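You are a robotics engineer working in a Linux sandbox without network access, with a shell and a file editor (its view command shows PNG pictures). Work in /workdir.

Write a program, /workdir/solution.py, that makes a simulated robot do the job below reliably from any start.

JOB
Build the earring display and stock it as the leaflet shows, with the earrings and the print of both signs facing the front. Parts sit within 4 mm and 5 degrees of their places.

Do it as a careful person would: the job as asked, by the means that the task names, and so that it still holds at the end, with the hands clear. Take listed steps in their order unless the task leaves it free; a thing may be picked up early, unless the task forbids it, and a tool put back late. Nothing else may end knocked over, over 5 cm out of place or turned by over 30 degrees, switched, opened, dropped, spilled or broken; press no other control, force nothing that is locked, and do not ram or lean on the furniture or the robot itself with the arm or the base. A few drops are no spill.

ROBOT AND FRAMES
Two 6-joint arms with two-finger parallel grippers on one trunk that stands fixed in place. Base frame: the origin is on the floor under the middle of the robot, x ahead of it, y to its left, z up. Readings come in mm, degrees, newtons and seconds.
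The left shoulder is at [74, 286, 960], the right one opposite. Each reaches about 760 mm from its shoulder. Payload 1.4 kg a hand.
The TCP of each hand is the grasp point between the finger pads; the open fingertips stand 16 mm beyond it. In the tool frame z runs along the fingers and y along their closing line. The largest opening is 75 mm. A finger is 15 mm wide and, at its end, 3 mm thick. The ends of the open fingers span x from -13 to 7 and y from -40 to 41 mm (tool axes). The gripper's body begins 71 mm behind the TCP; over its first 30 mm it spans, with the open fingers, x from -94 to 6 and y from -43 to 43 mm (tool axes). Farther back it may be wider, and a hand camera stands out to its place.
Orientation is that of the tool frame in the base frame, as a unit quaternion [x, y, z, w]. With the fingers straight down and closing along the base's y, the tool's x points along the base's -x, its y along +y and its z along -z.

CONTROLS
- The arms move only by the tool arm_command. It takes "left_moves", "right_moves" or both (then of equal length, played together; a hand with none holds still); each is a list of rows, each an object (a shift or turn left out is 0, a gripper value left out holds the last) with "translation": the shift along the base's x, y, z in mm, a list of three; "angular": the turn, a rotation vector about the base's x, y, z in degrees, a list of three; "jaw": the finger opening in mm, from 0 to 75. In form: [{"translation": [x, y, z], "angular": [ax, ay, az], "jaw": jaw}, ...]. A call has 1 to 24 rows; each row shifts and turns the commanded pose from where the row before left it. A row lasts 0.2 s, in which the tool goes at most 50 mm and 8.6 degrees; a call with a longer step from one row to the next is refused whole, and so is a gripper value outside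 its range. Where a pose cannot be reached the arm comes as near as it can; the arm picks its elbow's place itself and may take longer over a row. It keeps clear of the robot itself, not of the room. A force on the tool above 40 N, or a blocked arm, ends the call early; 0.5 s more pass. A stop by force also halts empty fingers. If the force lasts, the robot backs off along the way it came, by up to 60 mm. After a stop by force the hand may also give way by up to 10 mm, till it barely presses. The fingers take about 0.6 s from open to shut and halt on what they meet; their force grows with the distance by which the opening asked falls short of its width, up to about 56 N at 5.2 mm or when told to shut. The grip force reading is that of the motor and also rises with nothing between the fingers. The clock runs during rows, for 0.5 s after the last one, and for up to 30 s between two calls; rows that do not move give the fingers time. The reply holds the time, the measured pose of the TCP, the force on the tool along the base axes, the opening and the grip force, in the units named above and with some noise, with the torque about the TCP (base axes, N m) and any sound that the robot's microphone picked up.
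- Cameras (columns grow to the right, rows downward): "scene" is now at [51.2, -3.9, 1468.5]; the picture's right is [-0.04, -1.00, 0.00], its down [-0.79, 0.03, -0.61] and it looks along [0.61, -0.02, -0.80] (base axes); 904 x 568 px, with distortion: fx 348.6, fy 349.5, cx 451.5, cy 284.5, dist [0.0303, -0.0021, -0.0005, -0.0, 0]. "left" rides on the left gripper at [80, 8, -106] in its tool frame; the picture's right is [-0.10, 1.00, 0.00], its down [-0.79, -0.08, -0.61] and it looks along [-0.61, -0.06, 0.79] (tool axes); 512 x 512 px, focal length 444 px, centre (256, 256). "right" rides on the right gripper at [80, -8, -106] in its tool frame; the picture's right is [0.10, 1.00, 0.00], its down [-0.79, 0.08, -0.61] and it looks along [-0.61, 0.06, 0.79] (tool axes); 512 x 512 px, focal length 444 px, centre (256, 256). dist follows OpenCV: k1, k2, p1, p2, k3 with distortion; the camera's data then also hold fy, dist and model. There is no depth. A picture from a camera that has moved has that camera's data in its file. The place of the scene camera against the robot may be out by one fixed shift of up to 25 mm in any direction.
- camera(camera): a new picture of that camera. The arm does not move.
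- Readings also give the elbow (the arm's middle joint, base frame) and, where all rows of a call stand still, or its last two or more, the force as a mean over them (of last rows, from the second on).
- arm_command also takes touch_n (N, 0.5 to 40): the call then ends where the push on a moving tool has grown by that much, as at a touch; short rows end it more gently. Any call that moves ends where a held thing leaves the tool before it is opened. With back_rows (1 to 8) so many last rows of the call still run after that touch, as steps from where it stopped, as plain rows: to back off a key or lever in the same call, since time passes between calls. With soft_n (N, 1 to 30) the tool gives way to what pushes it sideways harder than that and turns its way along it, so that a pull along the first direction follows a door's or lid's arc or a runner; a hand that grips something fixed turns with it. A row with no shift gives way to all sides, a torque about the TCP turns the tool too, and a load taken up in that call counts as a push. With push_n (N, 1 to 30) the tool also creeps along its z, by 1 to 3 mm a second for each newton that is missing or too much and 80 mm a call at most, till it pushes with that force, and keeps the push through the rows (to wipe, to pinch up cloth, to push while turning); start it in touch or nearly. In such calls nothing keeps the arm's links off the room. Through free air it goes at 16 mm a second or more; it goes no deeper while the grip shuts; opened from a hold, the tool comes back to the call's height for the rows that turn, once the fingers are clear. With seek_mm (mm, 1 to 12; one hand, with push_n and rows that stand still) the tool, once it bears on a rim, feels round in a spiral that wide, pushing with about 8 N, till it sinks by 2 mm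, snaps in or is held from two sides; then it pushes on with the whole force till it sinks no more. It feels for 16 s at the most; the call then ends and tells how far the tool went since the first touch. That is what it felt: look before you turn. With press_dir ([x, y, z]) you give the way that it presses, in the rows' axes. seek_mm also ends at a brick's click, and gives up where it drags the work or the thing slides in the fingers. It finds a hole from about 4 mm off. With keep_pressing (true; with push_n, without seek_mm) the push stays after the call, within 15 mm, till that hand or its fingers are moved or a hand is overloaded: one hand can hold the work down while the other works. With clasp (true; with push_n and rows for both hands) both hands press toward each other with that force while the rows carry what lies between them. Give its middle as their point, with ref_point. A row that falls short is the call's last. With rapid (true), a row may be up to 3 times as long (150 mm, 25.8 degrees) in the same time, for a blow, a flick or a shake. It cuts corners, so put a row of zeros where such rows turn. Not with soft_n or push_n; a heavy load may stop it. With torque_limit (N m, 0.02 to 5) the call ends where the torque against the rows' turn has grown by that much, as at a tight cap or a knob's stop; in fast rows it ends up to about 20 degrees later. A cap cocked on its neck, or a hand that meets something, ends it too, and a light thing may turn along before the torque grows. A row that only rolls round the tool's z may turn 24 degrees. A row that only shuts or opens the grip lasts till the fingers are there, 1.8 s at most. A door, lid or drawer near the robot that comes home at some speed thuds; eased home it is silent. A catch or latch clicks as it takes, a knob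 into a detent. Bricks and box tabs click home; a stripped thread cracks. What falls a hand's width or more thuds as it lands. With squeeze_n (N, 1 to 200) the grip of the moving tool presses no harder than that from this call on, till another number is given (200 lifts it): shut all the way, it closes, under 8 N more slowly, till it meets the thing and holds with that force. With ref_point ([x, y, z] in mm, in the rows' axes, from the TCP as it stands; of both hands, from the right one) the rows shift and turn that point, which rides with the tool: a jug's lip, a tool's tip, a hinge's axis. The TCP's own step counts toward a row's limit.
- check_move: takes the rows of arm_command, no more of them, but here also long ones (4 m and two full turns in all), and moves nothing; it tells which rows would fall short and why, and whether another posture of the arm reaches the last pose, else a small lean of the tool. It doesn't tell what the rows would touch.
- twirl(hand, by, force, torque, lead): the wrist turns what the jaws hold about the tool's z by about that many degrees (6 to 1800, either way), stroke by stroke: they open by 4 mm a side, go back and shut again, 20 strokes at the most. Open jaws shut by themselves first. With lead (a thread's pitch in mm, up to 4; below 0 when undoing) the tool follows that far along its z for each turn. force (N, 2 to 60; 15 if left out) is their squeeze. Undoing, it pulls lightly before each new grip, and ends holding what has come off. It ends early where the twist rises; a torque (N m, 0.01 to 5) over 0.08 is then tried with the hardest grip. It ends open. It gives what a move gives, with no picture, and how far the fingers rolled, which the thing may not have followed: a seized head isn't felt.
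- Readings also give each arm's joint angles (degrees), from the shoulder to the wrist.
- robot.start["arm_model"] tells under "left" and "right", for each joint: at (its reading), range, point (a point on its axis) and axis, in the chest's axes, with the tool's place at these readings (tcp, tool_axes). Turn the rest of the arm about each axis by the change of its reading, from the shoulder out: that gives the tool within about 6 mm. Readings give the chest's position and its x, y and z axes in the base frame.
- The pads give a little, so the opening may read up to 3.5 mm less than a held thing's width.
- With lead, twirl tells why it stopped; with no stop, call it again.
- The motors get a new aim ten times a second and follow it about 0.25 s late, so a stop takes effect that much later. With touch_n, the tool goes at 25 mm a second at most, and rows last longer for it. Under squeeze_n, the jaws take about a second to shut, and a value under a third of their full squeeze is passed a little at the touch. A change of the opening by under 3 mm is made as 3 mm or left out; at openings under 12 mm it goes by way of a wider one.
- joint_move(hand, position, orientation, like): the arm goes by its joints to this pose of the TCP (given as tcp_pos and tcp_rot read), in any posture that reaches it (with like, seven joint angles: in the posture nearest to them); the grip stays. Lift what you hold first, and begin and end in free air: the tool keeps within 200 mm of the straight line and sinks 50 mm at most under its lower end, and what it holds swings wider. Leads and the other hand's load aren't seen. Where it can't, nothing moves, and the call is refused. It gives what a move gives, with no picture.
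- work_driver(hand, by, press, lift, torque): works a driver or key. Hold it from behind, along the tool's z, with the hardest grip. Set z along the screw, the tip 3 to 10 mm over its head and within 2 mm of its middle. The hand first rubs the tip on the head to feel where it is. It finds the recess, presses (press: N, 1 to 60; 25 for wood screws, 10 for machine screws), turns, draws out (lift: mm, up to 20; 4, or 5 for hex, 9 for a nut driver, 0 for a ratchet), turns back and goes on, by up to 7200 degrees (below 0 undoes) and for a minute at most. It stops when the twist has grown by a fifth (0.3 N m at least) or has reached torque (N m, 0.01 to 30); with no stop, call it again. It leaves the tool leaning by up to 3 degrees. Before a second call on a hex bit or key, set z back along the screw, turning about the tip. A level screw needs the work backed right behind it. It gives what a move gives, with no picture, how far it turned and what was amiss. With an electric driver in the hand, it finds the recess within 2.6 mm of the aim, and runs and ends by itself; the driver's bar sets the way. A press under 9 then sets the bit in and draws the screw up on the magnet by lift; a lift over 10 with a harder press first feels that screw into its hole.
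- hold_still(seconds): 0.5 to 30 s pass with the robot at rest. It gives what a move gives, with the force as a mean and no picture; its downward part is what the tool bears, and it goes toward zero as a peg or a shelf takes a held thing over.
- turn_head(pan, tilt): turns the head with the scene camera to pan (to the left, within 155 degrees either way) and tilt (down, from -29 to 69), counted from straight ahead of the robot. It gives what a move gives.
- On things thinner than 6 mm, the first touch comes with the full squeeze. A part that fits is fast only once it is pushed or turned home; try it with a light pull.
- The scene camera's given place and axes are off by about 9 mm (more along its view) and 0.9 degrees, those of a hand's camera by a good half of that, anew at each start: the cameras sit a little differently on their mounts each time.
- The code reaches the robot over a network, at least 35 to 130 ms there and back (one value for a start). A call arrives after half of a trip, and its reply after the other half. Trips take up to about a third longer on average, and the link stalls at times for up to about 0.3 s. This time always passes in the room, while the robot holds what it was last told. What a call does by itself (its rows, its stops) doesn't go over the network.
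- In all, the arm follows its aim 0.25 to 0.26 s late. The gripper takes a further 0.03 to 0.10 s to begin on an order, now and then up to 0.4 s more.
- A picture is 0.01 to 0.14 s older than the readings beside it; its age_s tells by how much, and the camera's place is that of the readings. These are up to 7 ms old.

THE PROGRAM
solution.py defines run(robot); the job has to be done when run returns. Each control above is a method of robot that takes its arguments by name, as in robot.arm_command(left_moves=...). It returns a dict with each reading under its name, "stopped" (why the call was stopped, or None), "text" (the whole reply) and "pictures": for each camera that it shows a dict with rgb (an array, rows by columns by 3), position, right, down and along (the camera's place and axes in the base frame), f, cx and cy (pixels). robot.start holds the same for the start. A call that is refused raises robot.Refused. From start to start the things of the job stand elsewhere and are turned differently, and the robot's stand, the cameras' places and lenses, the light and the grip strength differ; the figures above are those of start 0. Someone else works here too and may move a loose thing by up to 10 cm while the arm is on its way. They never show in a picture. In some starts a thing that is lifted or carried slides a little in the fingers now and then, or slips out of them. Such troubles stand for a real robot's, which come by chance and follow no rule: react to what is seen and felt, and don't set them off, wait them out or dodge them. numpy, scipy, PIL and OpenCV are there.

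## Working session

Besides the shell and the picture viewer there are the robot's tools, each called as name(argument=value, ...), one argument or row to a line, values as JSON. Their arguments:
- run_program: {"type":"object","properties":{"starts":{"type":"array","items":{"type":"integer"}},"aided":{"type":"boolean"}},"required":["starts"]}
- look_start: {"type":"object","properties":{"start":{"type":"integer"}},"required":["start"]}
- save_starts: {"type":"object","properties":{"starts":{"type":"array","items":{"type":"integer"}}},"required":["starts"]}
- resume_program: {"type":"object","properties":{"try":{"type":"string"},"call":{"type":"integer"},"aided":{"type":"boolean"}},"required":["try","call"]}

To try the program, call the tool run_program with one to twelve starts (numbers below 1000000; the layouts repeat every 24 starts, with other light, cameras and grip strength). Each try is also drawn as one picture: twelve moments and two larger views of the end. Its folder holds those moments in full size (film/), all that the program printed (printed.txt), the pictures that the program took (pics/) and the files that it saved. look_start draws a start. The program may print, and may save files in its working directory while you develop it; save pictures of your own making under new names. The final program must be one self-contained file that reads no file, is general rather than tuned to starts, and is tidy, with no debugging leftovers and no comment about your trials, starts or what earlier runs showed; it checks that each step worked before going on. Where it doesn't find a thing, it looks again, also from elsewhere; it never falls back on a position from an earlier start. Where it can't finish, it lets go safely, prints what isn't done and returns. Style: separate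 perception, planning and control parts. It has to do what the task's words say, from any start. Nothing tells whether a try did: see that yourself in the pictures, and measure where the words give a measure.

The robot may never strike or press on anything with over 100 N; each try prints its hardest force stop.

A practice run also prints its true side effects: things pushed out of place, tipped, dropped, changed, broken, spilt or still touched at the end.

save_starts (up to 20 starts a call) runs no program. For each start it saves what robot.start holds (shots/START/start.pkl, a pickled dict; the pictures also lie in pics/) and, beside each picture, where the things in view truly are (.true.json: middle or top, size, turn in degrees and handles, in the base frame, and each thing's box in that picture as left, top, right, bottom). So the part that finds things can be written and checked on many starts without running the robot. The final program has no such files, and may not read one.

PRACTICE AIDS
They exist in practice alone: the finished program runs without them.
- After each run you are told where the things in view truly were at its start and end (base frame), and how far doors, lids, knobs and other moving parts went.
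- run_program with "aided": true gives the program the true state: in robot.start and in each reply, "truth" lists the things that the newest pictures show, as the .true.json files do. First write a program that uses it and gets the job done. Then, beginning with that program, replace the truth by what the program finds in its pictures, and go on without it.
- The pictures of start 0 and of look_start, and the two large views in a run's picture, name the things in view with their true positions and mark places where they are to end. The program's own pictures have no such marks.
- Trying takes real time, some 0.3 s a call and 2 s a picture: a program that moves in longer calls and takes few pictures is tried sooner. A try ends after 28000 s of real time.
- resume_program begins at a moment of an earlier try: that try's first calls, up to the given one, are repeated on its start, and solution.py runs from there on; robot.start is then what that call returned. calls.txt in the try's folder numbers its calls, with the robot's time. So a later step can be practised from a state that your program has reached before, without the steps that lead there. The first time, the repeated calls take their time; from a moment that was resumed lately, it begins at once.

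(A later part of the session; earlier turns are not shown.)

```bash
cd /workdir/dev; cat src/f_seats.py src/g_control.py
```

```text
# ======================================================================================
# Planning: where each part belongs and how it goes in
# ======================================================================================

class Seat:
    """A part's place, given by where its two lower ends come to rest in what holds it.

    The seat's axes: x along the part, y across it, z up.  Nothing is chamfered, so the part goes in
    aslant: the end called 'end' (-1 or 1 along x) comes first, with the other one higher by 'rise'.
    """

    def __init__(self, name, ends, depth, rise):
        self.name, self.kind, self.ends, self.depth, self.rise = name, kind_of(name), ends, depth, rise
        self.holders = list(dict.fromkeys(holder for holder, _ in ends))
        self.bridges = len(self.holders) == 2
        self.half = SIDE_X if self.bridges else SHAPES[self.kind].size[:2].max() / 2
        self.axes = turn(Z, 90 if self.kind == 'side' else 0)
        self.parent = 'base' if self.bridges else self.holders[0]
        self.roll = {'shelf': -4, 'header': 3}.get(self.kind, 0)
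        self.feels = X + Y if self.kind == 'shelf' else Y
        self.hover, self.end = 7, 1

    def stages(self):
        """The header goes into the sides' notches first; then its own notches go over the sides."""
        if self.kind != 'header':
            return [self]
        lower_ends = [(holder, point - HALVING_DEPTH * Z) for holder, point in self.ends]
        halving = Seat(self.name, lower_ends, HALVING_DEPTH, 5)
        halving.feels, halving.hover, halving.roll, halving.end = X, 4, 0, self.end
        return [self, halving]

    def frame(self, belief):
        a, b = (carry(belief.world(holder), np.array(point)) for holder, point in self.ends)
        x = (b - a) / length(b - a)
        y = np.cross(Z, x) / length(np.cross(Z, x))
        return pose((a + b) / 2, np.c_[x, y, np.cross(x, y)])

    def part(self, belief):
        """The part's pose in the seat's axes."""
        return inverse(self.frame(belief)) @ belief.world(self.name) @ self.axes

    def tilt(self, belief):
        return gap(np.eye(4), self.part(belief))[3:]

    def placed(self, belief, part=np.eye(4)):
        """The part's pose in the room, from its pose in the seat's axes."""
        return self.frame(belief) @ part @ self.axes.T

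    def tip(self, end):
        return X * self.half * end

    def miss(self, belief, end):
        """How far one end of the part is from its place."""
        holder, point = self.ends[end > 0]
        way = carry(belief.world(self.name) @ self.axes, self.tip(end)) - carry(belief.world(holder), np.array(point))
        return way @ self.frame(belief)[:3, :3]

    def caught(self, belief, end):
        along, across, height = self.miss(belief, end)
        return abs(along) < 20 and abs(across) < 2.5 and -15 < height < self.depth - 2.5

    def holds(self, belief):
        return self.caught(belief, -1) and self.caught(belief, 1)

    def possible(self, belief):
        """No end can lie deeper than its place, nor below the rim unless it is in line."""
        misses = [self.miss(belief, end) for end in (-1, 1)]
        return all(z > -2.5 and (z > self.depth - 4 or abs(y) < 3.5) for _, y, z in misses if self.kind != 'header')

    def home(self, belief, end):
        """Where one end of the part belongs, in the seat's axes; leaning holders shift it a little."""
        holder, point = self.ends[end > 0]
        return carry(inverse(self.frame(belief)) @ belief.world(holder), np.array(point)) - self.tip(end)

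    def slanted(self, end, place, other_y, other_z, roll=0):
        """A pose in the seat's axes, given the shift of one end and the other end's y and z."""
        yaw, pitch = np.degrees(end * (place[1:] - np.array([other_y, other_z])) / 2 / self.half)
        return pose(place + self.tip(end)) @ turn(Z, yaw) @ turn(Y, -pitch) @ turn(X, roll) @ pose(-self.tip(end))

    def landing(self, end):
        """Where an end is set down: off its place to the side from which an edge of it catches."""
        if self.kind == 'shelf':
            return np.array([2.2 * end, 1.2 if self.ends[0][1][2] == STEP_TOP[-1] else 2.2, 0])
        return self.feels * (end, 1, 0) * 1.5 if self.bridges else -X * end * 7.

    def approach(self, height):
        place = self.landing(self.end) + Z * (self.depth + height)
        return self.slanted(self.end, place, place[1], place[2] + self.rise, self.roll)

    def goals(self, belief):
        return np.array([self.placed(belief, self.approach(25)), self.placed(belief, self.approach(-4)),
                         self.stages()[-1].placed(belief)])

    def best_grip(self, belief, fence):
        """The cost, hand and grip for putting the part in; also settles which end goes in first."""
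        choices = []
        for self.end in (-1, 1):
            toe = carry(self.axes, self.tip(self.end))
            choices.append((*choose_grip(belief, fence, self.name, self.goals(belief), toe), self.end))
        *choice, self.end = min(choices, key=lambda choice: choice[0])
        return choice

    def sensitivity(self, belief):
        """How the two ends' misses change with the state."""
        return np.vstack([(transfer(self.axes @ pose(self.tip(end))) @ belief.sensitivity(self.name, holder))[:3]
                          for end, (holder, _) in zip((-1, 1), self.ends)])

    def concern(self, belief):
        return self.sensitivity(belief) * np.c_[[1 if self.bridges else .6, 1, .7] * 2]

    def bind(self, belief):
        """Takes in that both ends of the part lie in their places, up to their play."""
        belief.take_in(self.sensitivity(belief), -np.r_[self.miss(belief, -1), self.miss(belief, 1)], (.7, 1, .4) * 2)
        if self.kind == 'shelf':
            belief.take_in(belief.sensitivity(self.name, 'base')[3:4], -self.tilt(belief)[:1], [.15])


def slot_seat(name, holder, x, y, rise):
    kind = kind_of(name)
    along = (Y if kind == 'side' else X) * SHAPES[kind].size[:2].max() / 2
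    middle = np.array([x, y, shape_of(holder).size[2] - SLOT_DEPTH[kind]])
    return Seat(name, [(holder, middle - along), (holder, middle + along)], SLOT_DEPTH[kind], rise)


def shelf_seat(name, level):
    return Seat(name, [(side, (0, TENON_Y[level], STEP_TOP[level])) for side in SIDES], TENON_HEIGHT, 20)


def header_seat():
    return Seat('header', [(side, (0, NOTCH_Y, NOTCH_FLOOR)) for side in SIDES], POST_TOP - NOTCH_FLOOR, 14)


def seats_in_order(belief, colours):
    """The leaflet's steps.  The farthest shelf gets the easiest seat, and the cards go in from the top row down."""
    shelves = sorted(SHELVES, key=lambda name: -belief.spot(name)[0])
    seats = [slot_seat(SIDES[way > 0], 'base', way * SIDE_X, SIDE_Y, 18) for way in (1, -1)]
    seats += [shelf_seat(name, level) for level, name in enumerate(shelves)]
    cards = list(CARDS)
    for level, way in itertools.product((2, 1, 0), (1, -1)):
        cards.remove(card := next(name for name in cards if colours[name] == STOCK[level][way > 0]))
        seats.append(slot_seat(card, shelves[level], way * CARD_X, 0, 11))
    return seats + [slot_seat('price', 'base', 0, PRICE_Y, 12), header_seat()]
# ======================================================================================
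# Control: the arms
# ======================================================================================

JOINT_STIFFNESS = np.array([80, 80, 80, 20, 10, 10.]) * 1000 * RAD
FRICTION_LEAD = np.array([.3, .75, .55, .45, .3, .35])
WEIGHT_LEAD = np.array([0, -.25, .1, .05, 0, 0])


def friction_scale(hand, q):
    """The shoulder's friction grows with the weight that it bears."""
    return np.array([1, .33 + 1.55 * max(sag(hand, q)[1], .1), 1, 1, 1, 1])


class Arm:
    """One soft arm.  Each joint trails its aim by a dead band, which is learnt and led."""

    def __init__(self, rig, hand):
        self.rig, self.hand, self.belief = rig, hand, rig.belief
        self.command, self.sure = rig.tool_reading[hand], True
        self.lead = {way: WEIGHT_LEAD + way * FRICTION_LEAD for way in (1, -1)}
        self.way, self.turning_point = np.zeros(6), self.belief.read[hand]
        self.jaw = WIDE_OPEN

    @property
    def joints(self):
        return self.belief.true_joints(self.hand)

    @property
    def frame(self):
        """The tool's pose by the joint model alone; goals for the tool are given in these terms."""
        return tool_pose(self.hand, self.joints)

    @property
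    def opening(self):
        return self.belief.opening[self.hand]

    def posture_for(self, tool):
        return joints_for(self.hand, tool @ inverse(self.belief.local[self.hand]))

    def aims(self, postures, lead):
        """Motor aims that bring the joints through these true postures."""
        middle, half = (self.lead[1] + self.lead[-1]) / 2, (self.lead[1] - self.lead[-1]) / 2
        aims = []
        for wanted in self.belief.as_read(self.hand, np.array(postures)):
            turned = np.abs(wanted - self.turning_point) > .08
            self.way = np.where(turned, np.sign(wanted - self.turning_point), self.way)
            self.turning_point = np.where(turned, wanted - .07 * self.way, self.turning_point)
            aims.append(wanted + (middle + self.way * lead * (half + BACKLASH)) * friction_scale(self.hand, wanted))
        return np.array(aims)

    def send(self, aims):
        rows = []
        for aim in aims:
            aim = within_limits(self.hand, aim, JOINT_LOW - (1, 1, 4, 1, 1, 1), JOINT_HIGH + 1)
            target = tool_pose(self.hand, aim)
            way = target[:3, 3] - self.command[:3, 3]
            angle = Rotation.from_matrix(target[:3, :3] @ self.command[:3, :3].T).as_rotvec(degrees=True)
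            parts = int(max(length(way) / 49, length(angle) / 8.5)) + 1
            rows += [{'translation': (way / parts).tolist(), 'angular': (angle / parts).tolist()}] * parts
            self.command = target
        self.rig.run(self.hand, rows)

    def move(self, postures, free=True):
        before = self.belief.read[self.hand]
        self.send(self.aims(postures, 1))
        if free and self.sure:
            self.learn_lead(before)
        elif free:
            q = self.belief.read[self.hand]
            lead = np.where(self.way > 0, self.lead[1], self.lead[-1]) * friction_scale(self.hand, q)
            self.command, self.sure = tool_pose(self.hand, q + lead), True

    def bear(self, tools, loads, point):
        """Moves through tool poses in touch with something, exerting loads (force, torque) at a point of the tool."""
        postures = self.posture_for(np.array(tools))
        points = carry(np.array(tools) @ inverse(self.belief.world(self.hand)), point[None])[:, 0]
        torques = [leverage(self.hand, q, at)[:, :len(load)] @ load for q, at, load in zip(postures, points, loads)]
        aims, pull = self.aims(postures, 1), torques / JOINT_STIFFNESS
        for _ in range(5):
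            pull[room_to_body(self.hand, aims + pull, self.opening) < 8] *= .8
        self.send(aims + pull)
        self.belief.strain(self.hand, points[-1])

    def learn_lead(self, before):
        q = self.belief.read[self.hand]
        trail = (joints_for(self.hand, self.command) - q) / friction_scale(self.hand, q)
        for way in (1, -1):
            surprise = np.clip(trail - self.lead[way], -.8, .8)
            telling = (self.way == way) & ((way * (q - before) > .15) | (way * surprise > 0))
            self.lead[way] = self.lead[way] + .6 * surprise * telling
            self.lead[-way] = self.lead[-way] + .25 * surprise * telling * (way * (q - before) > .15)
        middle = (self.lead[1] + self.lead[-1]) / 2
        half = np.clip((self.lead[1] - self.lead[-1]) / 2, .1, 2 * FRICTION_LEAD)
        self.lead = {1: middle + half, -1: middle - half}

    def follow(self, path, pace=38.):
        """Goes through the postures of a route, easing into each."""
        postures, q = [], self.joints
        for goal in path:
            places = tool_pose(self.hand, np.linspace(q, goal, 9))
            steps = [gap(a, b) for a, b in zip(places, places[1:])]
            count = int(8 * max(max(length(s[:3]) / pace, length(s[3:]) / (pace / 5.4)) for s in steps)) + 1
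            share = np.r_[.4, np.ones(count - 1), .45, .15].cumsum()
            postures += [q + (goal - q) * s for s in share / share[-1]]
            q = goal
        self.move(postures)

    def glide(self, tool, pace=6., **how):
        """Moves the tool in a straight line."""
        here = self.belief.world(self.hand)
        change, swing = gap(here, tool), np.abs(self.posture_for(tool) - self.joints)
        # An outstretched arm swings its heavy links a long way for a short move, and overshoots if that goes fast.
        steps = int(max(length(change[:3]), 3 * length(change[3:]), 7 * swing[1], 3.2 * swing[2]) / pace) + 1
        self.move(self.posture_for(between(here, tool, steps)), **how)

    def settle(self, tool, point, allowed, tries=6):
        """Closes in on a tool pose until the error at a point is within what is allowed, in that point's axes."""
        for attempt in range(tries + 1):
            now = self.belief.world(self.hand)
            held = inverse(tool) @ point
            error = gap(now @ held, point) / allowed
            if np.abs(error).max() < 1 or attempt == tries:
                return np.abs(error).max()
            J = transfer(self.belief.local[self.hand] @ held) @ jacobian(self.hand, self.joints) / np.c_[allowed]
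            wanted = error - np.clip(error, -.3, .3) * (np.abs(error) < .6)
            step = np.linalg.solve(J.T @ J + np.eye(6) * .6, J.T @ wanted)
            self.turning_point = self.belief.read[self.hand]
            self.move([self.joints + step])

    def creep(self, way):
        """Moves the fingertips slowly sideways by the roll joint alone: it has the shortest lever and jerks least."""
        lever = leverage(self.hand, self.joints, carry(self.frame, TIP * Z))[5, :3] @ way * RAD
        shares = np.linspace(0, 1, int(length(way) / .6) + 3)[1:]
        self.send(joints_for(self.hand, self.command) + np.outer(shares, np.eye(6)[5]) * (way @ way) / lever)
        self.turning_point = self.belief.read[self.hand]

    def relax(self):
        """Takes the motors' pull off whatever the hand touches."""
        self.send(self.aims([self.joints], 0))
        self.way, self.turning_point = np.zeros(6), self.belief.read[self.hand]

    def set_jaw(self, jaw, squeeze=200):
        self.jaw = jaw
        self.rig.run(self.hand, [{'jaw': float(min(jaw, WIDE_OPEN))}], squeeze_n=squeeze)

    def start_over(self, sure):
        """A stop sets the command to the reading.  After rows that fell short, that is only a first guess."""
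        self.command, self.sure = self.rig.tool_reading[self.hand], sure
        self.way, self.turning_point = np.zeros(6), self.belief.read[self.hand]


class Rig:
    """The link to the robot: sends rows, takes in readings and pictures."""

    def __init__(self, robot):
        self.robot, self.belief = robot, Belief()
        self.tool_reading, self.grip_force = {}, {}
        self.take(robot.start)
        self.arms = {hand: Arm(self, hand) for hand in HANDS}

    def take(self, reply):
        for hand in HANDS:
            angles, sign = reply[f'{hand}_joint angles'], SIGN[hand]
            q = (np.delete(angles, 2) - (0, 0, 0, 0, 90, 0)) * (-sign, 1, 1, 1, sign, -sign)
            T = pose(reply[f'{hand}_tcp_pos'], Rotation.from_quat(reply[f'{hand}_tcp_rot']).as_matrix())
            # The tool's place is read more finely than the joints.
            q = q + np.linalg.pinv(jacobian(hand, q)[:3], 1e-2) @ gap(tool_pose(hand, q), T)[:3]
            self.belief.set_joints(hand, q)
            self.belief.opening[hand] = reply[f'{hand}_opening']
            self.grip_force[hand] = reply[f'{hand}_gripper_force']
            self.tool_reading[hand] = T

    def run(self, hand, rows, **options):
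        for first in range(0, len(rows), 24):
            try:
                reply = self.robot.arm_command(**{f'{hand}_moves': rows[first:first + 24]}, **options)
            except self.robot.Refused as refusal:
                self.arms[hand].start_over(sure=False)
                raise Setback(f'a move was refused ({refusal})') from refusal
            self.take(reply)
            if reply['stopped'] or 'out of reach' in reply['text']:
                self.arms[hand].start_over(sure=bool(reply['stopped']))
                why = reply['stopped'] or 'a pose is out of reach'
                raise (Blocked if 'blocked' in why else Slipped if 'left the tool' in why else Setback)(why)

    def park_both(self):
        """Takes the arms from where they start, high over the table, out of the scene camera's view."""
        for hand in HANDS:
            self.arms[hand].follow([PARKED[hand]])

    def wait(self, seconds):
        self.take(self.robot.hold_still(seconds=seconds))

    def scene(self, pan, tilt):
        self.robot.turn_head(pan=pan, tilt=tilt)
        return self.robot.camera(camera='scene')['pictures']['scene']

    def view(self, hand):
        """A picture from a hand's camera; it is taken again if the arm has moved on since it was last read."""
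        for _ in range(3):
            picture = self.robot.camera(camera=hand)['pictures'][hand]
            if length(picture['position'] - (self.tool_reading[hand] @ MOUNT[hand])[:3, 3]) < 2.4:
                break
            self.wait(.8)
        return View(self.belief, hand, picture['rgb'])
```

```bash
cd /workdir/dev; cat src/f_planning.py; sed -n 1,140p src/b_models.py
```

```text
# ======================================================================================
# Planning: clearance, routes, viewpoints and grips
# ======================================================================================

FAR = 45.
JAW_PLAY = 16.
STAND_OFF, LIFT = 32., 30.
FORK_OPEN, FORK_NARROW, FORK_DEPTH = 25., 6., 9.
ROBOT_BODY = Shape([((-300, -470, 0), (163, 470, 852)), ((-100, -60, 0), (90, 60, 1600))], [])


def room_to_body(hand, postures, opening):
    points, radii = arm_cloud(hand, postures, opening)
    return (ROBOT_BODY.distance(points.reshape(-1, 3)).reshape(len(postures), -1) - radii)[:, :-4].min(1)


def room_to_own_arm(hand, postures):
    """How far the hand's camera keeps from the pedestal and the upper link of its own arm."""
    tool, shoulder, elbow, _, _ = arm_links(hand, postures)
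    camera = carry(tool, HAND_BALLS[-1:, :3])[:, 0]
    to_pedestal = length(camera - np.linspace(ROOT[hand] - 110 * Z, ROOT[hand], 5)[:, None]).min(0)
    return np.minimum(to_pedestal - 88, length(camera - np.linspace(shoulder, elbow, 9)).min(0) - 68)


class Space:
    """Everything that one arm, and what it holds, could run into."""

    def __init__(self, belief, hand, fence, ignore=(), alone=False):
        self.belief, self.hand = belief, hand
        held = belief.riders(hand)
        self.load = np.vstack([np.zeros((0, 3))] + [carry(belief.relative(name, hand), shape_of(name).points[::3])
                                                    for name in held if name not in ignore])
        self.solids = [(shape_of(name), inverse(belief.world(name)))
                       for name in belief.things() if name not in held and name not in ignore]
        self.solids += [(shape, np.eye(4)) for shape in (fence, ROBOT_BODY) if shape]
        self.top = belief.world('table')[2, 3]
        self.balls, self.radii = np.zeros((0, 3)), np.zeros(0)
        if not alone:
            self.avoid_other_arm(belief.true_joints(OTHER[hand]))

    def avoid_other_arm(self, q):
        other = OTHER[self.hand]
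        balls, radii = arm_cloud(other, q, self.belief.opening[other])
        keep = (radii > 0) | (np.arange(len(radii)) % 7 == 0)
        self.balls, self.radii = np.vstack([self.balls, balls[keep]]), np.r_[self.radii, radii[keep] + 14]

    def cloud(self, postures, opening):
        points, radii = arm_cloud(self.hand, postures, opening)
        return (np.concatenate([carry(tool_pose(self.hand, postures), self.load), points], 1),
                np.r_[np.zeros(len(self.load)), radii])

    def room_to_other_arm(self, postures, opening):
        points, radii = self.cloud(postures, opening)
        keep = (radii > 0) | (np.arange(len(radii)) % 5 == 0)
        apart = cdist(points[:, keep].reshape(-1, 3), self.balls) - self.radii
        return (apart.min(1, initial=FAR + 60).reshape(len(postures), -1) - radii[keep]).min(1)

    def room(self, points, radii):
        """The least distance to the table and the solids, up to FAR, for each of many clouds of balls."""
        every, every_radius = points.reshape(-1, 3), np.tile(radii, len(points))
        room = np.minimum(every[:, 2] - self.top - every_radius + 4 * (every_radius == 0), FAR)
        for shape, to_shape in self.solids:
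            local = carry(to_shape, every)
            near = (np.abs(local - shape.middle) - shape.size / 2).max(1) - every_radius < room
            if shape is ROBOT_BODY:
                near &= np.tile(np.arange(len(radii)) < len(radii) - 4, len(points))
            room[near] = np.minimum(room[near], shape.distance(local[near]) - every_radius[near])
        return room.reshape(len(points), -1).min(1)

    def clearance(self, postures, opening):
        room = np.minimum(self.room(*self.cloud(postures, opening)), room_to_own_arm(self.hand, postures))
        return np.minimum(room, self.room_to_other_arm(postures, opening)) if len(self.balls) else room

    def slack(self, postures):
        """By how many degrees the joints are from their limits, and the elbow from the robot's neck."""
        elbow = np.abs(arm_links(self.hand, postures)[2][..., :2])
        to_neck = length((elbow - ROBOT_BODY.high[1, :2]).clip(0)) - 55
        return np.minimum(joint_slack(self.belief.as_read(self.hand, postures)), to_neck / 4)

    def reach(self, tools):
        return self.slack(joints_for(self.hand, tools))


JOINT_COST = np.array([8, 8, 7, 4, 3, 2.])


def travel(q0, q1):
    """Roughly how far the hand goes between two postures."""
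    return length((q1 - q0) * JOINT_COST)


def route(space, start, goal, opening):
    """Postures to go through, by straight moves of the joints, from start to goal."""
    ends = np.array([start, goal])
    end_room, end_places = space.clearance(ends, opening), tool_pose(space.hand, ends)[:, :3, 3]
    for margin in (28, 18, 10, 6):
        def free(a, b):
            postures = np.linspace(a, b, int(travel(a, b) / 14) + 2)
            away = cdist(tool_pose(space.hand, postures)[:, :3, 3], end_places)
            needed = np.minimum(margin, (end_room - 2 + .25 * (away - 8).clip(0)).min(1))
            return all((space.clearance(postures[k::4], opening) > needed[k::4]).all()
                       for k in range(min(4, len(postures))))

        path = [start, goal] if free(start, goal) else detour(space, start, goal, free)
        if path:
            k = 0
            while k < len(path) - 2:
                if free(path[k], path[k + 2]):
                    del path[k + 1]
                else:
                    k += 1
            return path[1:]
    raise NoWay(f'no free way for the {space.hand} arm')


def detour(space, start, goal, free):
    """Grows a tree of free moves from each end, mostly upward and back, until the two meet."""
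    trees = [[start]], [[goal]]
    for attempt in range(160):
        tree, other_tree = trees[attempt % 2], trees[1 - attempt % 2]
        branch = tree[0 if attempt < 16 else RANDOM.integers(len(tree))]
        lift = pose(RANDOM.normal((-25, 0, 55), 10 + min(attempt, 45)))
        q = joints_for(space.hand, lift @ tool_pose(space.hand, branch[-1]))
        q[3:] += RANDOM.normal(0, min(attempt / 2, 18), 3)
        q[2] = max(q[2], JOINT_LOW[2] + 6)
        if attempt > 16 and attempt % 6 < 2:
            q = branch[-1] + RANDOM.uniform(0, .6, 6) ** 2 * (PARKED[space.hand] - branch[-1])
        if space.slack(q) < 1 or not free(branch[-1], q):
            continue
        tree.append(branch + [q])
        for other in sorted(other_tree, key=lambda path: travel(path[-1], q))[:2] + other_tree[-1:]:
            if free(q, other[-1]):
                path = tree[-1] + other[::-1]
                return path[::-1] if attempt % 2 else path
    return None


def viewpoints(space, target, opening, near=170, far=380):
    """Free postures from which the hand's camera has the target in the open part of its picture."""
    count = 12000
    heading, down = RANDOM.uniform(-130, 130, count), RANDOM.uniform(8, 80, count)
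    angles = np.c_[heading, down + 90, RANDOM.normal(90, 22, count)]
    aside = np.c_[RANDOM.normal(8, 6, count), RANDOM.normal(0, 6, count)]
    sight = Rotation.from_euler('ZYZ', angles, degrees=True)
    cameras = np.tile(np.eye(4), (count, 1, 1))
    cameras[:, :3, :3] = (sight * Rotation.from_euler('XY', -aside, degrees=True)).as_matrix()
    cameras[:, :3, 3] = target - sight.apply(Z) * RANDOM.uniform(near, far, (count, 1))
    postures = joints_for(space.hand, cameras @ inverse(space.belief.local[f'{space.hand} camera']))
    postures, free = postures[(space.slack(postures) > 5) & (np.abs(postures[:, 4]) < 70)], []
    for first in range(0, len(postures), 150):
        if len(free) < 60:
            free += list(postures[first:first + 150][space.clearance(postures[first:first + 150], opening) > 24])
    return free[:60]


def foresee(belief, hand, q, names):
    """The belief as sure as it would be after a picture from this posture, and how many dots that would show."""
    belief = belief.copy()
    belief.set_joints(hand, belief.as_read(hand, q))
    spots = dots_of_things(belief, [View(belief, hand)], names)
    information = spots.by_state.T * (.35 * spots.weight) @ spots.by_state
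    belief.cov = np.linalg.solve(np.eye(len(information)) + belief.cov @ information, belief.cov)
    return belief, len(spots.weight)


def doubt_after(belief, hand, q, names, concern):
    belief, count = foresee(belief, hand, q, names)
    rows = concern(belief)
    return np.sqrt(np.trace(rows @ belief.cov @ rows.T)) * (1 + 40 / (10 + count))


def ranked_views(space, target, names, concern, **distances):
    """Postures for a look at the named things, the most telling first."""
    belief, hand = space.belief, space.hand
    postures = viewpoints(space, target, belief.opening[hand], **distances)
    here = belief.true_joints(hand)
    return sorted(postures, key=lambda q: doubt_after(belief, hand, q, names, concern) * (1 + travel(here, q) / 5000))


def pinch(point, tilt, across, flip):
    """Tool pose that pinches a plate along 'across', leaning in its plane, with the lowest corner at the point."""
    along = np.cross(across, Z)
    z = np.sin(tilt * RAD) * along - np.cos(tilt * RAD) * Z
    y = flip * across
    return pose(point - TIP * z + 6 * abs(np.sin(tilt * RAD)) * Z, np.c_[np.cross(y, z), y, z])


@functools.cache
def grips_for(kind):
    """Tool poses in the part's own axes, and their costs."""
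    shape = SHAPES[kind]
    if kind == 'side':
        grips = [(pinch(np.array([0, y, z]), -tilt, X, -1), np.hypot(y - 28, z - 55) / 25 + abs(tilt - 40) / 25)
                 for tilt in (20, 30, 40, 50, 60, 65, 70)
                 for y, z in ((35, 75), (25, 55), (10, 52), (-5, 48), (-12, 36), (-16, 49), (-16, 61))]
    else:
        bite, offsets, reach = {'card': (14, (0, -8, 8), 8), 'price': (14, (0, -8, 8), 8),
                                'header': (20, (0, -20, 20, -40, 40, -60, 60), 25),
                                'shelf': (10, (0, -15, 15, -30, 30, -45, 45, -70, 70), 20)}[kind]
        grips = [(pinch(np.array([x, 0, shape.size[2] - bite]), tilt, Y, flip), abs(x) / reach + abs(tilt) / 15)
                 for x in offsets for tilt in range(-56, 57, 4 if kind == 'header' else 8) for flip in (1, -1)]
    poses, costs = (np.array(column) for column in zip(*grips))
    points, radii = hand_cloud(np.array([poses, poses @ shift(z=-STAND_OFF)]), thickness_of(kind) + JAW_PLAY)
    room = (shape.distance(points.reshape(-1, 3)).reshape(points.shape[:-1]) - radii).min((0, 2))
    return poses[room > 3.5], (costs + 3 / room.clip(3.5))[room > 3.5]


def as_gripped(belief, name):
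    """The pose by which a thing is taken.  A card that leans in a shelf is taken with an upright hand."""
    if belief.parent[name] not in SHELVES:
        return belief.world(name)
    standing = belief.world(belief.parent[name]) @ upright(belief, name)
    return pose(carry(belief.world(name), 30 * Z) - carry(standing, 30 * Z)) @ standing


def least_play(name):
    """A shelf cannot be knocked over, so the jaws may pass closer by it."""
    return JAW_PLAY / 4 if kind_of(name) == 'shelf' else JAW_PLAY


def fetching(belief, name, grips):
    """The tool poses on the way of picking a thing up, each with the play of the jaws there."""
    tools, play = as_gripped(belief, name) @ grips, least_play(name)
    return [(tools, play), (tools @ shift(z=-STAND_OFF), play), (shift(z=LIFT) @ tools, 0)]


def delivering(goals, grips):
    tools = goals[..., None, :, :] @ grips
    return [(some, 0) for some in tools[:-1]] + [(tools[-1], JAW_PLAY), (tools[-1] @ shift(z=-STAND_OFF), JAW_PLAY)]


def awkwardness(space, thickness, stages, costs):
    """Adds to the grips' costs how near they come to the joints' limits and to things; infinite if too near."""
    costs = costs.copy()
    postures = [joints_for(space.hand, tools) for tools, _ in stages]
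    for slack in map(space.slack, postures):
        costs += np.where(slack > 1.5, 3 / slack.clip(1.5), np.inf)
    for some, (_, play) in zip(postures, stages):
        able = np.isfinite(costs)
        if able.any():
            room = space.clearance(some[able], thickness + play)
            costs[able] += np.where(room > 3.5, 3 / room.clip(3.5), np.inf)
    return costs


def easiest(belief, fence, name, thickness, poses, stages, costs):
    """The cost, hand and tool pose that do best through all stages."""
    choices = []
    for hand in HANDS:
        total = awkwardness(Space(belief, hand, fence, ignore=[name], alone=True), thickness, stages, costs)
        choices.append((total.min(), hand, poses[total.argmin()]))
    return min(choices, key=lambda choice: choice[0])


def choose_grip(belief, fence, name, goals, toe=(0, 0, 0)):
    """The cost, hand and grip that suit best both where a thing is and at the goals; near its toe if possible."""
    poses, costs = grips_for(kind_of(name))
    return easiest(belief, fence, name, thickness_of(name), poses,
                   fetching(belief, name, poses) + delivering(np.array(goals), poses),
                   costs + length(poses[:, :2, 3] - toe[:2]) / 70)


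def choose_jaw(space, name, tool):
    """How wide the jaws open round a thing, to have about as much room outside as inside."""
    postures = joints_for(space.hand, np.array([tool @ shift(z=-back) for back in (7, 20, STAND_OFF)]))
    return thickness_of(name) + max(np.arange(least_play(name), 2 * JAW_PLAY + 1, 4), key=lambda play: min(
        play / 2, space.clearance(postures, thickness_of(name) + play).min()))


def way_out(space, tool, opening):
    """Where to draw the hand back to, in the plane of its pads: clear of all things, and best along its fingers."""
    angles, ways = grid(range(-60, 61, 20), (STAND_OFF, 1.5 * STAND_OFF)).T
    steps = -np.c_[np.sin(angles * RAD), 0 * angles, np.cos(angles * RAD)] * ways[:, None]
    tools = np.array([[tool @ pose(share * step) for share in (.25, .5, .75, 1)] for step in steps])
    postures = joints_for(space.hand, tools)
    merit = space.clearance(postures.reshape(-1, 6), opening).reshape(-1, 4).clip(max=6).sum(1)
    merit += space.clearance(postures[:, -1], 0).clip(max=12) + 2 * space.slack(postures).min(1).clip(max=1)
    return tools[(merit - np.abs(angles) / 15 - ways / 12).argmax(), -1]


def choose_fork(belief, fence, card):
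    """The cost, hand and pose, in the upright card's axes, of open fingers that straddle its top.

    Under the header the hand has to lean to the front.
    """
    point = Z * (SHAPES['card'].size[2] - FORK_DEPTH)
    cases = grid(range(-40, 41, 8), (1, -1), range(0, 21, 4))
    poses = np.array([turn_about(point + Z * FORK_DEPTH / 2, X, lean) @ pinch(point, tilt, Y, flip)
                      for tilt, flip, lean in cases])
    here = belief.world(belief.parent[card]) @ upright(belief, card)
    stages = [(shift(z=height) @ here @ poses, 3) for height in (0, STAND_OFF)]
    stages += [(here @ poses @ turn_about(HUB, Z, roll), FORK_NARROW + 3 - FORK_OPEN) for roll in (-11, 11)]
    return easiest(belief, fence, card, FORK_OPEN, poses, stages, np.abs(cases[:, 0]) / 25 + cases[:, 2] / 60)
# ======================================================================================
# Model of the robot
# ======================================================================================
# Joints: heading, shoulder, elbow, wrist pitch, wrist yaw, roll.

HANDS = ('left', 'right')
SIGN = {'left': 1, 'right': -1}
OTHER = {'left': 'right', 'right': 'left'}
ROOT = {hand: np.array([60., 300 * SIGN[hand], 960]) for hand in HANDS}
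SHOULDER_OUT, UPPER_ARM, FOREARM, WRIST, ELBOW_SET = 20., 264., 252.24, 74., 13.76
HUB = np.array([-44., 0, -166.3])
JOINT_LOW = np.array([-110, -80, 24, -87, -87, -117.])
JOINT_HIGH = np.array([110, 115, 168, 87, 87, 117.])
PARKED = {'left': np.array([52, -9, 107, 72, 0, 0.]), 'right': np.array([-22, -18, 112, 76, 0, 0.])}
MOUNT = {'left': nudge([79.6, 7.7, -106.2, -28.43, -31.34, 91.76]),
         'right': nudge([79.6, -7.7, -106.2, -30.57, -27.72, 81.08])}
FOCAL, PIXELS = 444.4, 512
TIP = 15.
WIDE_OPEN = 75.


def arm_links(hand, q):
    """Tool pose, and the shoulder, elbow, wrist and wrist motor, for one or many postures."""
    heading, shoulder, elbow, pitch, yaw, roll = np.moveaxis(np.radians(q), -1, 0)[..., None]
    out = np.cos(heading) * X + np.sin(heading) * Y
    side = np.cos(heading) * Y - np.sin(heading) * X

    def lean(angle):
        return np.sin(angle) * out + np.cos(angle) * Z

    at_shoulder = ROOT[hand] + SHOULDER_OUT * out
    at_elbow = at_shoulder + UPPER_ARM * lean(shoulder)
    at_wrist = at_elbow + FOREARM * lean(shoulder + elbow - ELBOW_SET * RAD)
    link, inward = lean(shoulder + elbow + pitch), lean(shoulder + elbow + pitch + np.pi / 2)
    hub = at_wrist + WRIST * link
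    z = np.cos(yaw) * link + np.sin(yaw) * side
    across = np.cos(yaw) * side - np.sin(yaw) * link
    x = np.cos(roll) * inward + np.sin(roll) * across
    y = np.cos(roll) * across - np.sin(roll) * inward
    T = np.zeros(x.shape[:-1] + (4, 4))
    T[..., :3, :] = np.stack([x, y, z, hub - HUB[0] * x - HUB[2] * z], -1)
    T[..., 3, 3] = 1
    return T, at_shoulder, at_elbow, at_wrist, hub - 68 * inward


def tool_pose(hand, q):
    return arm_links(hand, q)[0]


def joints_for(hand, T):
    """The posture for one or many tool poses; the elbow goes below its range if out of reach."""
    x, z = T[..., :3, 0], T[..., :3, 2]
    hub = T[..., :3, 3] + T[..., :3, :3] @ HUB - ROOT[hand]
    heading = np.arctan2(hub[..., 1], hub[..., 0])[..., None]
    out = np.cos(heading) * X + np.sin(heading) * Y
    side = np.cos(heading) * Y - np.sin(heading) * X
    pitch = np.arctan2((z * out).sum(-1), z[..., 2]) % (2 * np.pi)
    yaw = np.arcsin(np.clip((z * side).sum(-1), -1, 1))
    r = (hub * out).sum(-1) - WRIST * np.sin(pitch) - SHOULDER_OUT
    h = hub[..., 2] - WRIST * np.cos(pitch)
    cosine = (r * r + h * h - UPPER_ARM ** 2 - FOREARM ** 2) / (2 * UPPER_ARM * FOREARM)
    bend = np.arccos(np.clip(cosine, -1, 1)) - np.maximum(cosine - 1, 0)
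    shoulder = np.arctan2(r, h) - np.arctan2(FOREARM * np.sin(bend), UPPER_ARM + FOREARM * np.cos(bend))
    elbow = bend + ELBOW_SET * RAD
    inward = np.cos(pitch)[..., None] * out - np.sin(pitch)[..., None] * Z
    roll = np.arctan2((x * np.cross(z, inward)).sum(-1), (x * inward).sum(-1))
    return np.degrees(np.stack([heading[..., 0], shoulder, elbow, pitch - shoulder - elbow, yaw, roll], -1))


def joint_slack(q):
    """Degrees to the nearest limit; the last ones of the elbow add little reach and count less."""
    bent = q[..., 2] - JOINT_LOW[2]
    return np.minimum(np.minimum(q - JOINT_LOW, JOINT_HIGH - q).min(-1), bent * (bent.clip(0) + 20) / 100)


def jacobian(hand, q):
    """Change of the tool pose for one degree of each joint."""
    T = tool_pose(hand, np.vstack([q, q + 1e-3 * np.eye(6)]))
    D = inverse(T[0]) @ T[1:]
    return np.vstack([D[:, :3, 3].T, np.array([D[:, 2, 1], D[:, 0, 2], D[:, 1, 0]]) / RAD]) * 1e3


def within_limits(hand, q, low, high):
    """The posture between limits that comes nearest to the tool pose of another, leaning rather than short."""
    tool, weights = tool_pose(hand, q), np.array([1, 1, 1, 1.5, 1.5, 1.5])
    free = np.ones(6, bool)
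    while not ((q >= low) & (q <= high)).all():
        free &= (q > low) & (q < high)
        q = q.clip(low, high)
        for _ in range(2):
            J = (jacobian(hand, q) * weights[:, None])[:, free]
            error = gap(tool_pose(hand, q), tool) * weights
            q[free] += np.linalg.solve(J.T @ J + .1 * np.eye(free.sum()), J.T @ error)
    return q


def leverage(hand, q, point):
    """The joint torques, in N mm, for a force at a point and a torque."""
    T, J = tool_pose(hand, q), jacobian(hand, q)
    turning = (T[:3, :3] @ J[3:]).T
    return np.c_[(T[:3, :3] @ J[:3]).T / RAD + np.cross(turning, point - T[:3, 3]), turning]


def sag(hand, q):
    """How far the links give under their own weight, which the motors do not read."""
    T, _, elbow, wrist, _ = arm_links(hand, q)
    out = np.stack([np.cos(q[..., 0] * RAD), np.sin(q[..., 0] * RAD)], -1)
    palm = T[..., :3, 3] + T[..., :3, :3] @ [-28, 0, -119]
    r = [((p - ROOT[hand])[..., :2] * out).sum(-1) for p in (elbow, wrist, palm)]
    give = np.zeros(q.shape)
    give[..., 1] = 6e-4 * (1.2 * r[0] + .9 * r[1] + r[2])
    give[..., 3] = 4e-3 * (r[2] - r[1])
    return give


# A finger in tool axes, y counted outward from its pad: rows of (z, x from, x to, thickness).
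FINGER = np.array([[15, -5.5, 6.5, 2.7], [-13, -31, 6.5, 7.5], [-52, -91, 6.5, 24], [-68, -93, 7, 28]])
PALM = grid((-84, 3), (-43, 43), (-90, -55))


def finger_points():
    points = []
    for a, b in zip(FINGER, FINGER[1:]):
        for z, x0, x1, thick in dots(a, b, 6 if a[0] > 0 else 13)[int(a[0] < 0):]:
            points += [(x0, 0, z), (x1, 0, z), *dots((x0, thick, z), (x1, thick, z), 11)]
    return np.array(points)


FINGER_POINTS = finger_points()
HAND_BALLS = np.array([*[(x, y, -78, 14) for x in (-73, -54, -35, -15) for y in (-32, -11, 11, 32)],
                       *[(-44, 0, z, 31) for z in range(-105, -200, -18)], (-83, 0, -100, 19),
                       *[(x, 0, -128, 9) for x in range(-5, 80, 12)], (88, 0, -117, 25)], float)


def finger_pair(points, opening):
    outward = points + (0, opening / 2, 0)
    return [outward, outward * (1, -1, 1)]


def arm_balls(hand, q):
```

```bash
cd /workdir/dev; sed -n 1,45p src/a_geometry.py; grep -n "SLOT_DEPTH\|TENON_HEIGHT\|HALVING_DEPTH\|POST_TOP\|NOTCH_FLOOR" src/b_models.py; grep -n "Blocked\|Slipped\|NoWay" src/*.py; cat src/i_sliding.py | sed -n 1,170p
```

```text
"""Builds the earring display and stocks it as the leaflet shows.

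Lengths are in mm and angles in degrees.  A pose is a 4 x 4 matrix; a small change of a pose
is six numbers (shift, rotation vector) in the pose's own axes.
"""
import contextlib
import functools
import itertools

import cv2
import numpy as np
from scipy.spatial.distance import cdist
from scipy.spatial.transform import Rotation

X, Y, Z = np.eye(3)
RAD = np.pi / 180
RANDOM = np.random.default_rng(0)


class Setback(Exception):
    """A step did not work out; it may be tried again."""


class NoWay(Setback):
    """No free way was found for an arm."""


class Blocked(Setback):
    """An arm has stopped because it lagged too far behind its aim."""


class Slipped(Setback):
    """A thing has slid in the fingers, or out of them."""


# ======================================================================================
# Geometry
# ======================================================================================

def pose(place=(0, 0, 0), axes=None):
    T = np.eye(4)
    T[:3, 3] = place
    if axes is not None:
        T[:3, :3] = axes
    return T
242:TENON_Y, TENON_LENGTH, TENON_HEIGHT = (-52, -9.6, 32.8), 14.8, 12.
243:NOTCH_Y, NOTCH_WIDTH, NOTCH_FLOOR, POST_TOP = 63.3, 6.5, 199.5, 215.
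244:HALVING_WIDTH, HALVING_DEPTH = 8., 12.
250:        a, b, tip = middle - TENON_LENGTH / 2, middle + TENON_LENGTH / 2, top + TENON_HEIGHT
254:    outline += [(front, POST_TOP), (a, POST_TOP), (a, NOTCH_FLOOR), (b, NOTCH_FLOOR), (b, POST_TOP),
255:                (72, POST_TOP), (72, 0)]
256:    boxes += [((-3, front, 0), (3, 72, NOTCH_FLOOR)), ((-3, front, 0), (3, a, POST_TOP)),
257:              ((-3, b, 0), (3, 72, POST_TOP))]
264:        outline += [(x0, 0), (x0, HALVING_DEPTH), (x1, HALVING_DEPTH), (x1, 0)]
267:             for x0, x1, z in ((-110, 110, HALVING_DEPTH), (-110, -b, 0), (-a, a, 0), (b, 110, 0))]
296:SLOT_DEPTH = {'side': 12., 'price': 12., 'card': 9.}
src/a_geometry.py:24:class NoWay(Setback):
src/a_geometry.py:28:class Blocked(Setback):
src/a_geometry.py:32:class Slipped(Setback):
src/f_planning.py:113:    raise NoWay(f'no free way for the {space.hand} arm')
src/f_workplace.py:192:        raise NoWay(f'no hold on the {name} is in reach')
src/f_workplace.py:202:        with contextlib.suppress(NoWay):
src/f_workplace.py:205:    raise NoWay('the base is out of reach')
src/g_control.py:185:                raise (Blocked if 'blocked' in why else Slipped if 'left the tool' in why else Setback)(why)
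src/h_skills.py:32:        except NoWay:
src/h_skills.py:131:            with contextlib.suppress(NoWay):
src/h_skills.py:219:            with contextlib.suppress(NoWay):
src/h_skills.py:326:        except Slipped:
src/i_sliding.py:35:            raise Slipped(f'the {name} does not follow the hand')
src/i_sliding.py:45:        with contextlib.suppress(Blocked, Slipped):
src/i_sliding.py:53:            raise Slipped(f'the {name} has slipped in the hand')
src/i_sliding.py:102:                with contextlib.suppress(Slipped):
src/i_sliding.py:164:        with contextlib.suppress(Slipped):
# ======================================================================================
# Control: sliding the base and the card rest over the table
# ======================================================================================

RIM_JAW = 31.
FRICTION = {'base': 17., 'card rest': 5.}
CLIMB = {'base': 4.5, 'card rest': 8.}


class Hauling:
    """Slides a thing that a hand has hold of, piece by piece, leading the arm by the friction that it learns."""

    def __init__(self, hands, hand, name, pusher=None):
        """A hand that only pushes is not held down by the thing; 'pusher' is the pose in which it is to stay."""
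        self.hands, self.belief, self.hand, self.arm, self.name = hands, hands.belief, hand, hands.arms[hand], name
        self.hold, self.friction, self.chunk, self.sink = self.belief.relative(hand, name), FRICTION[name], 5, None
        self.width = self.arm.opening
        if pusher is not None:
            self.hold, self.friction, self.chunk, self.sink, self.width = pusher, 3., 3, 1.5, -1

    def along(self, path, allowed=7):
        belief, name = self.belief, self.name
        passed, stalls = 0, 0
        for _ in range(len(path) // self.chunk + 8):
            off = length(stride(belief.spot(name), path[passed:passed + 2 * self.chunk]))
            passed += off.argmin()
            if off.min() > 35 or stalls > 1:
                break
            if passed == len(path) - 1 and off[-1] < allowed:
                return
            before = belief.spot(name)
            self.slide_to(path[min(passed + self.chunk, len(path) - 1)])
            stalls += length(stride(before, belief.spot(name))) < 3
        if length(stride(belief.spot(name), path[-1])) > 3 * allowed:
            raise Slipped(f'the {name} does not follow the hand')

    def slide_to(self, goal):
        belief, name = self.belief, self.name
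        start = belief.spot(name)
        way = stride(start, goal)
        heading = way / length(way)
        shares = np.r_[0, 0, np.linspace(0, 1, int(length(way) / 5) + 2)[1:], 1, 1]
        efforts = np.r_[.5, np.ones(len(shares) - 2), 0]
        load = self.friction * np.r_[heading[:2], 0, 0, 0, 1.2 * GYRATION * heading[2]]
        with contextlib.suppress(Blocked, Slipped):
            tools = belief.on_table(start + np.outer(shares, way / STRIDE)) @ shift(z=-(self.sink or 0)) @ self.hold
            self.arm.bear(tools, np.outer(efforts, load), belief.world(name)[:3, 3])
        self.arm.relax()
        slip = self.locate()
        lag = stride(belief.spot(name), goal)
        self.hands.say('   slide', way, 'lag', lag, 'F', float(self.friction), 'slip', slip, self.arm.opening) #D
        if length(slip) > 15 or slip[2] > CLIMB[name]:
            raise Slipped(f'the {name} has slipped in the hand')
        self.hold = shift(*slip[:2]) @ self.hold
        if self.sink is not None:
            self.sink = np.clip(self.sink + .6 * slip[2], 0, 6)
        self.friction = np.clip(self.friction + .25 * lag @ heading, 3, 23)

    def locate(self):
        """Finds the thing at the hand, and tells how far the fingertips have slipped on it.

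        So near a view, from an arm that has been under load, says nothing sure about the arm itself.
        """
        belief, name, hand = self.belief, self.name, self.hand

        def slip(guess):
            return carry(guess.relative(hand, name), TIP * Z) - carry(self.hold, TIP * Z)

        belief.put(name, 'table', flat(spot_of(belief.world(hand) @ inverse(self.hold))), lying(3, 2))
        if self.arm.opening < self.width / 2:
            raise Setback(f'the {name} has slipped out of the hand')
        before = belief.copy()
        belief.loosen(name, lying(2, 1))
        if not self.hands.look([hand], name, plausible=lambda guess: slip(guess)[2] > -6):
            raise Setback(f'the {name} is not at the hand')
        slipped, seen = slip(belief), belief.relative(name, hand)
        belief.adopt(before)
        belief.local[name] = flat(spot_of(belief.world(hand) @ seen))
        return slipped


class Sliding:
    """Brings the base and the card rest to where the arms can work at them."""

    def __init__(self, hands):
        self.hands, self.belief = hands, hands.belief

    def move_base(self, path):
        hands, belief = self.hands, self.belief
        for _ in range(10):
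            off = length(stride(belief.spot('base'), path))
            if off[-1] < 21:
                return
            if off.min() > 30:
                break
            path = path[min(off.argmin(), len(path) - 3):]
            hand, grip, count, squeeze = choose_rim_grip(belief, hands.fence, path)
            hands.say('RIM', hand, count, len(path), grip[:3, 3], grip[:3, 2], squeeze) #D
            hands.park(OTHER[hand])
            self.pinch_rim(hand, grip, squeeze)
            try:
                with contextlib.suppress(Slipped):
                    Hauling(hands, hand, 'base').along(path[:count])
            finally:
                hands.withdraw(hand, RIM_JAW)
        raise Setback('the base does not get to its place')

    def pinch_rim(self, hand, grip, squeeze):
        """Sinks one finger into a long slot of the base and shuts the jaws on the rim beside it."""
        hands, belief, arm = self.hands, self.belief, self.hands.arms[hand]

        def tool(height, aside=0):
            return shift(z=height) @ belief.world('base') @ grip @ shift(y=aside)

        hands.go(hand, arm.posture_for(tool(40)), RIM_JAW)
        belief.loosen('base', lying(2, .8))
        drift = 0
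        for _ in range(5):
            for height in (22, RIM_BITE + 4):
                if not hands.look([hand], 'base'):
                    raise Setback('the base is not where it was')
                arm.glide(tool(height))
            arm.settle(tool(height), tool(height) @ shift(z=TIP), np.array([2, .7, 1.5, 1.5, 1.5, 1]), 4)
            arm.glide(tool(-2, -drift), 3, free=False)
            hands.look([hand], 'base')
            drift = np.clip(drift + .8 * gap(grip, belief.relative(hand, 'base'))[1], -4, 4)
            hands.say('   rim', gap(grip, belief.relative(hand, 'base'))) #D
            if belief.relative(hand, 'base')[2, 3] < grip[2, 3] + 3:
                arm.set_jaw(0, squeeze)
                if abs(arm.opening - (RIM_TO - RIM_FROM)) < 3.5:
                    return
                arm.set_jaw(RIM_JAW)
            arm.glide(tool(22), free=False)
        raise Setback('the finger does not find the slot of the base')

    def draw_rest(self, goal):
        """Draws the card rest near by one of its cards."""
        hands, belief = self.hands, self.belief
        card = handle_of_rest(belief)
        cost, hand, grip = choose_grip(belief, hands.fence, card, [belief.on_table(goal) @ belief.local[card]])
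        hands.say('DRAW', card, hand, cost, grip[:3, 3], grip[:3, 2]) #D
        if not np.isfinite(cost):
            raise Setback('no grip on the card rest is in reach')
        hands.park(OTHER[hand])
        hands.close_on(card, hand, grip)
        try:
            Hauling(hands, hand, 'card rest').along(path_through(belief.spot('card rest'), goal), 8)
        finally:
            hands.withdraw(hand, thickness_of(card) + JAW_PLAY)

    def push_rest(self, goal):
        """Pushes the card rest back by its front face."""
        hands, belief = self.hands, self.belief
        path = path_through(belief.spot('card rest'), goal)
        hand, hold, count = choose_hold(belief, hands.fence, 'card rest', pushers(), 0, path)
        hands.say('PUSH', hand, count, len(path), hold[:3, 3], hold[:3, 2]) #D
        arm = hands.arms[hand]
        hands.go(hand, arm.posture_for(belief.world('card rest') @ shift(0, -12, 30) @ hold), 0)
        belief.loosen('card rest', lying(2, .8))
        for away in (10, 4, -1):
            if not hands.look([hand], 'card rest'):
                raise Setback('the card rest is not where it was')
            arm.glide(belief.world('card rest') @ shift(y=-away) @ hold, free=away > 0)
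        with contextlib.suppress(Slipped):
            Hauling(hands, hand, 'card rest', hold).along(path[:count], 12)
        arm.glide(shift(z=30) @ belief.world(hand) @ shift(z=-15), free=False)
```

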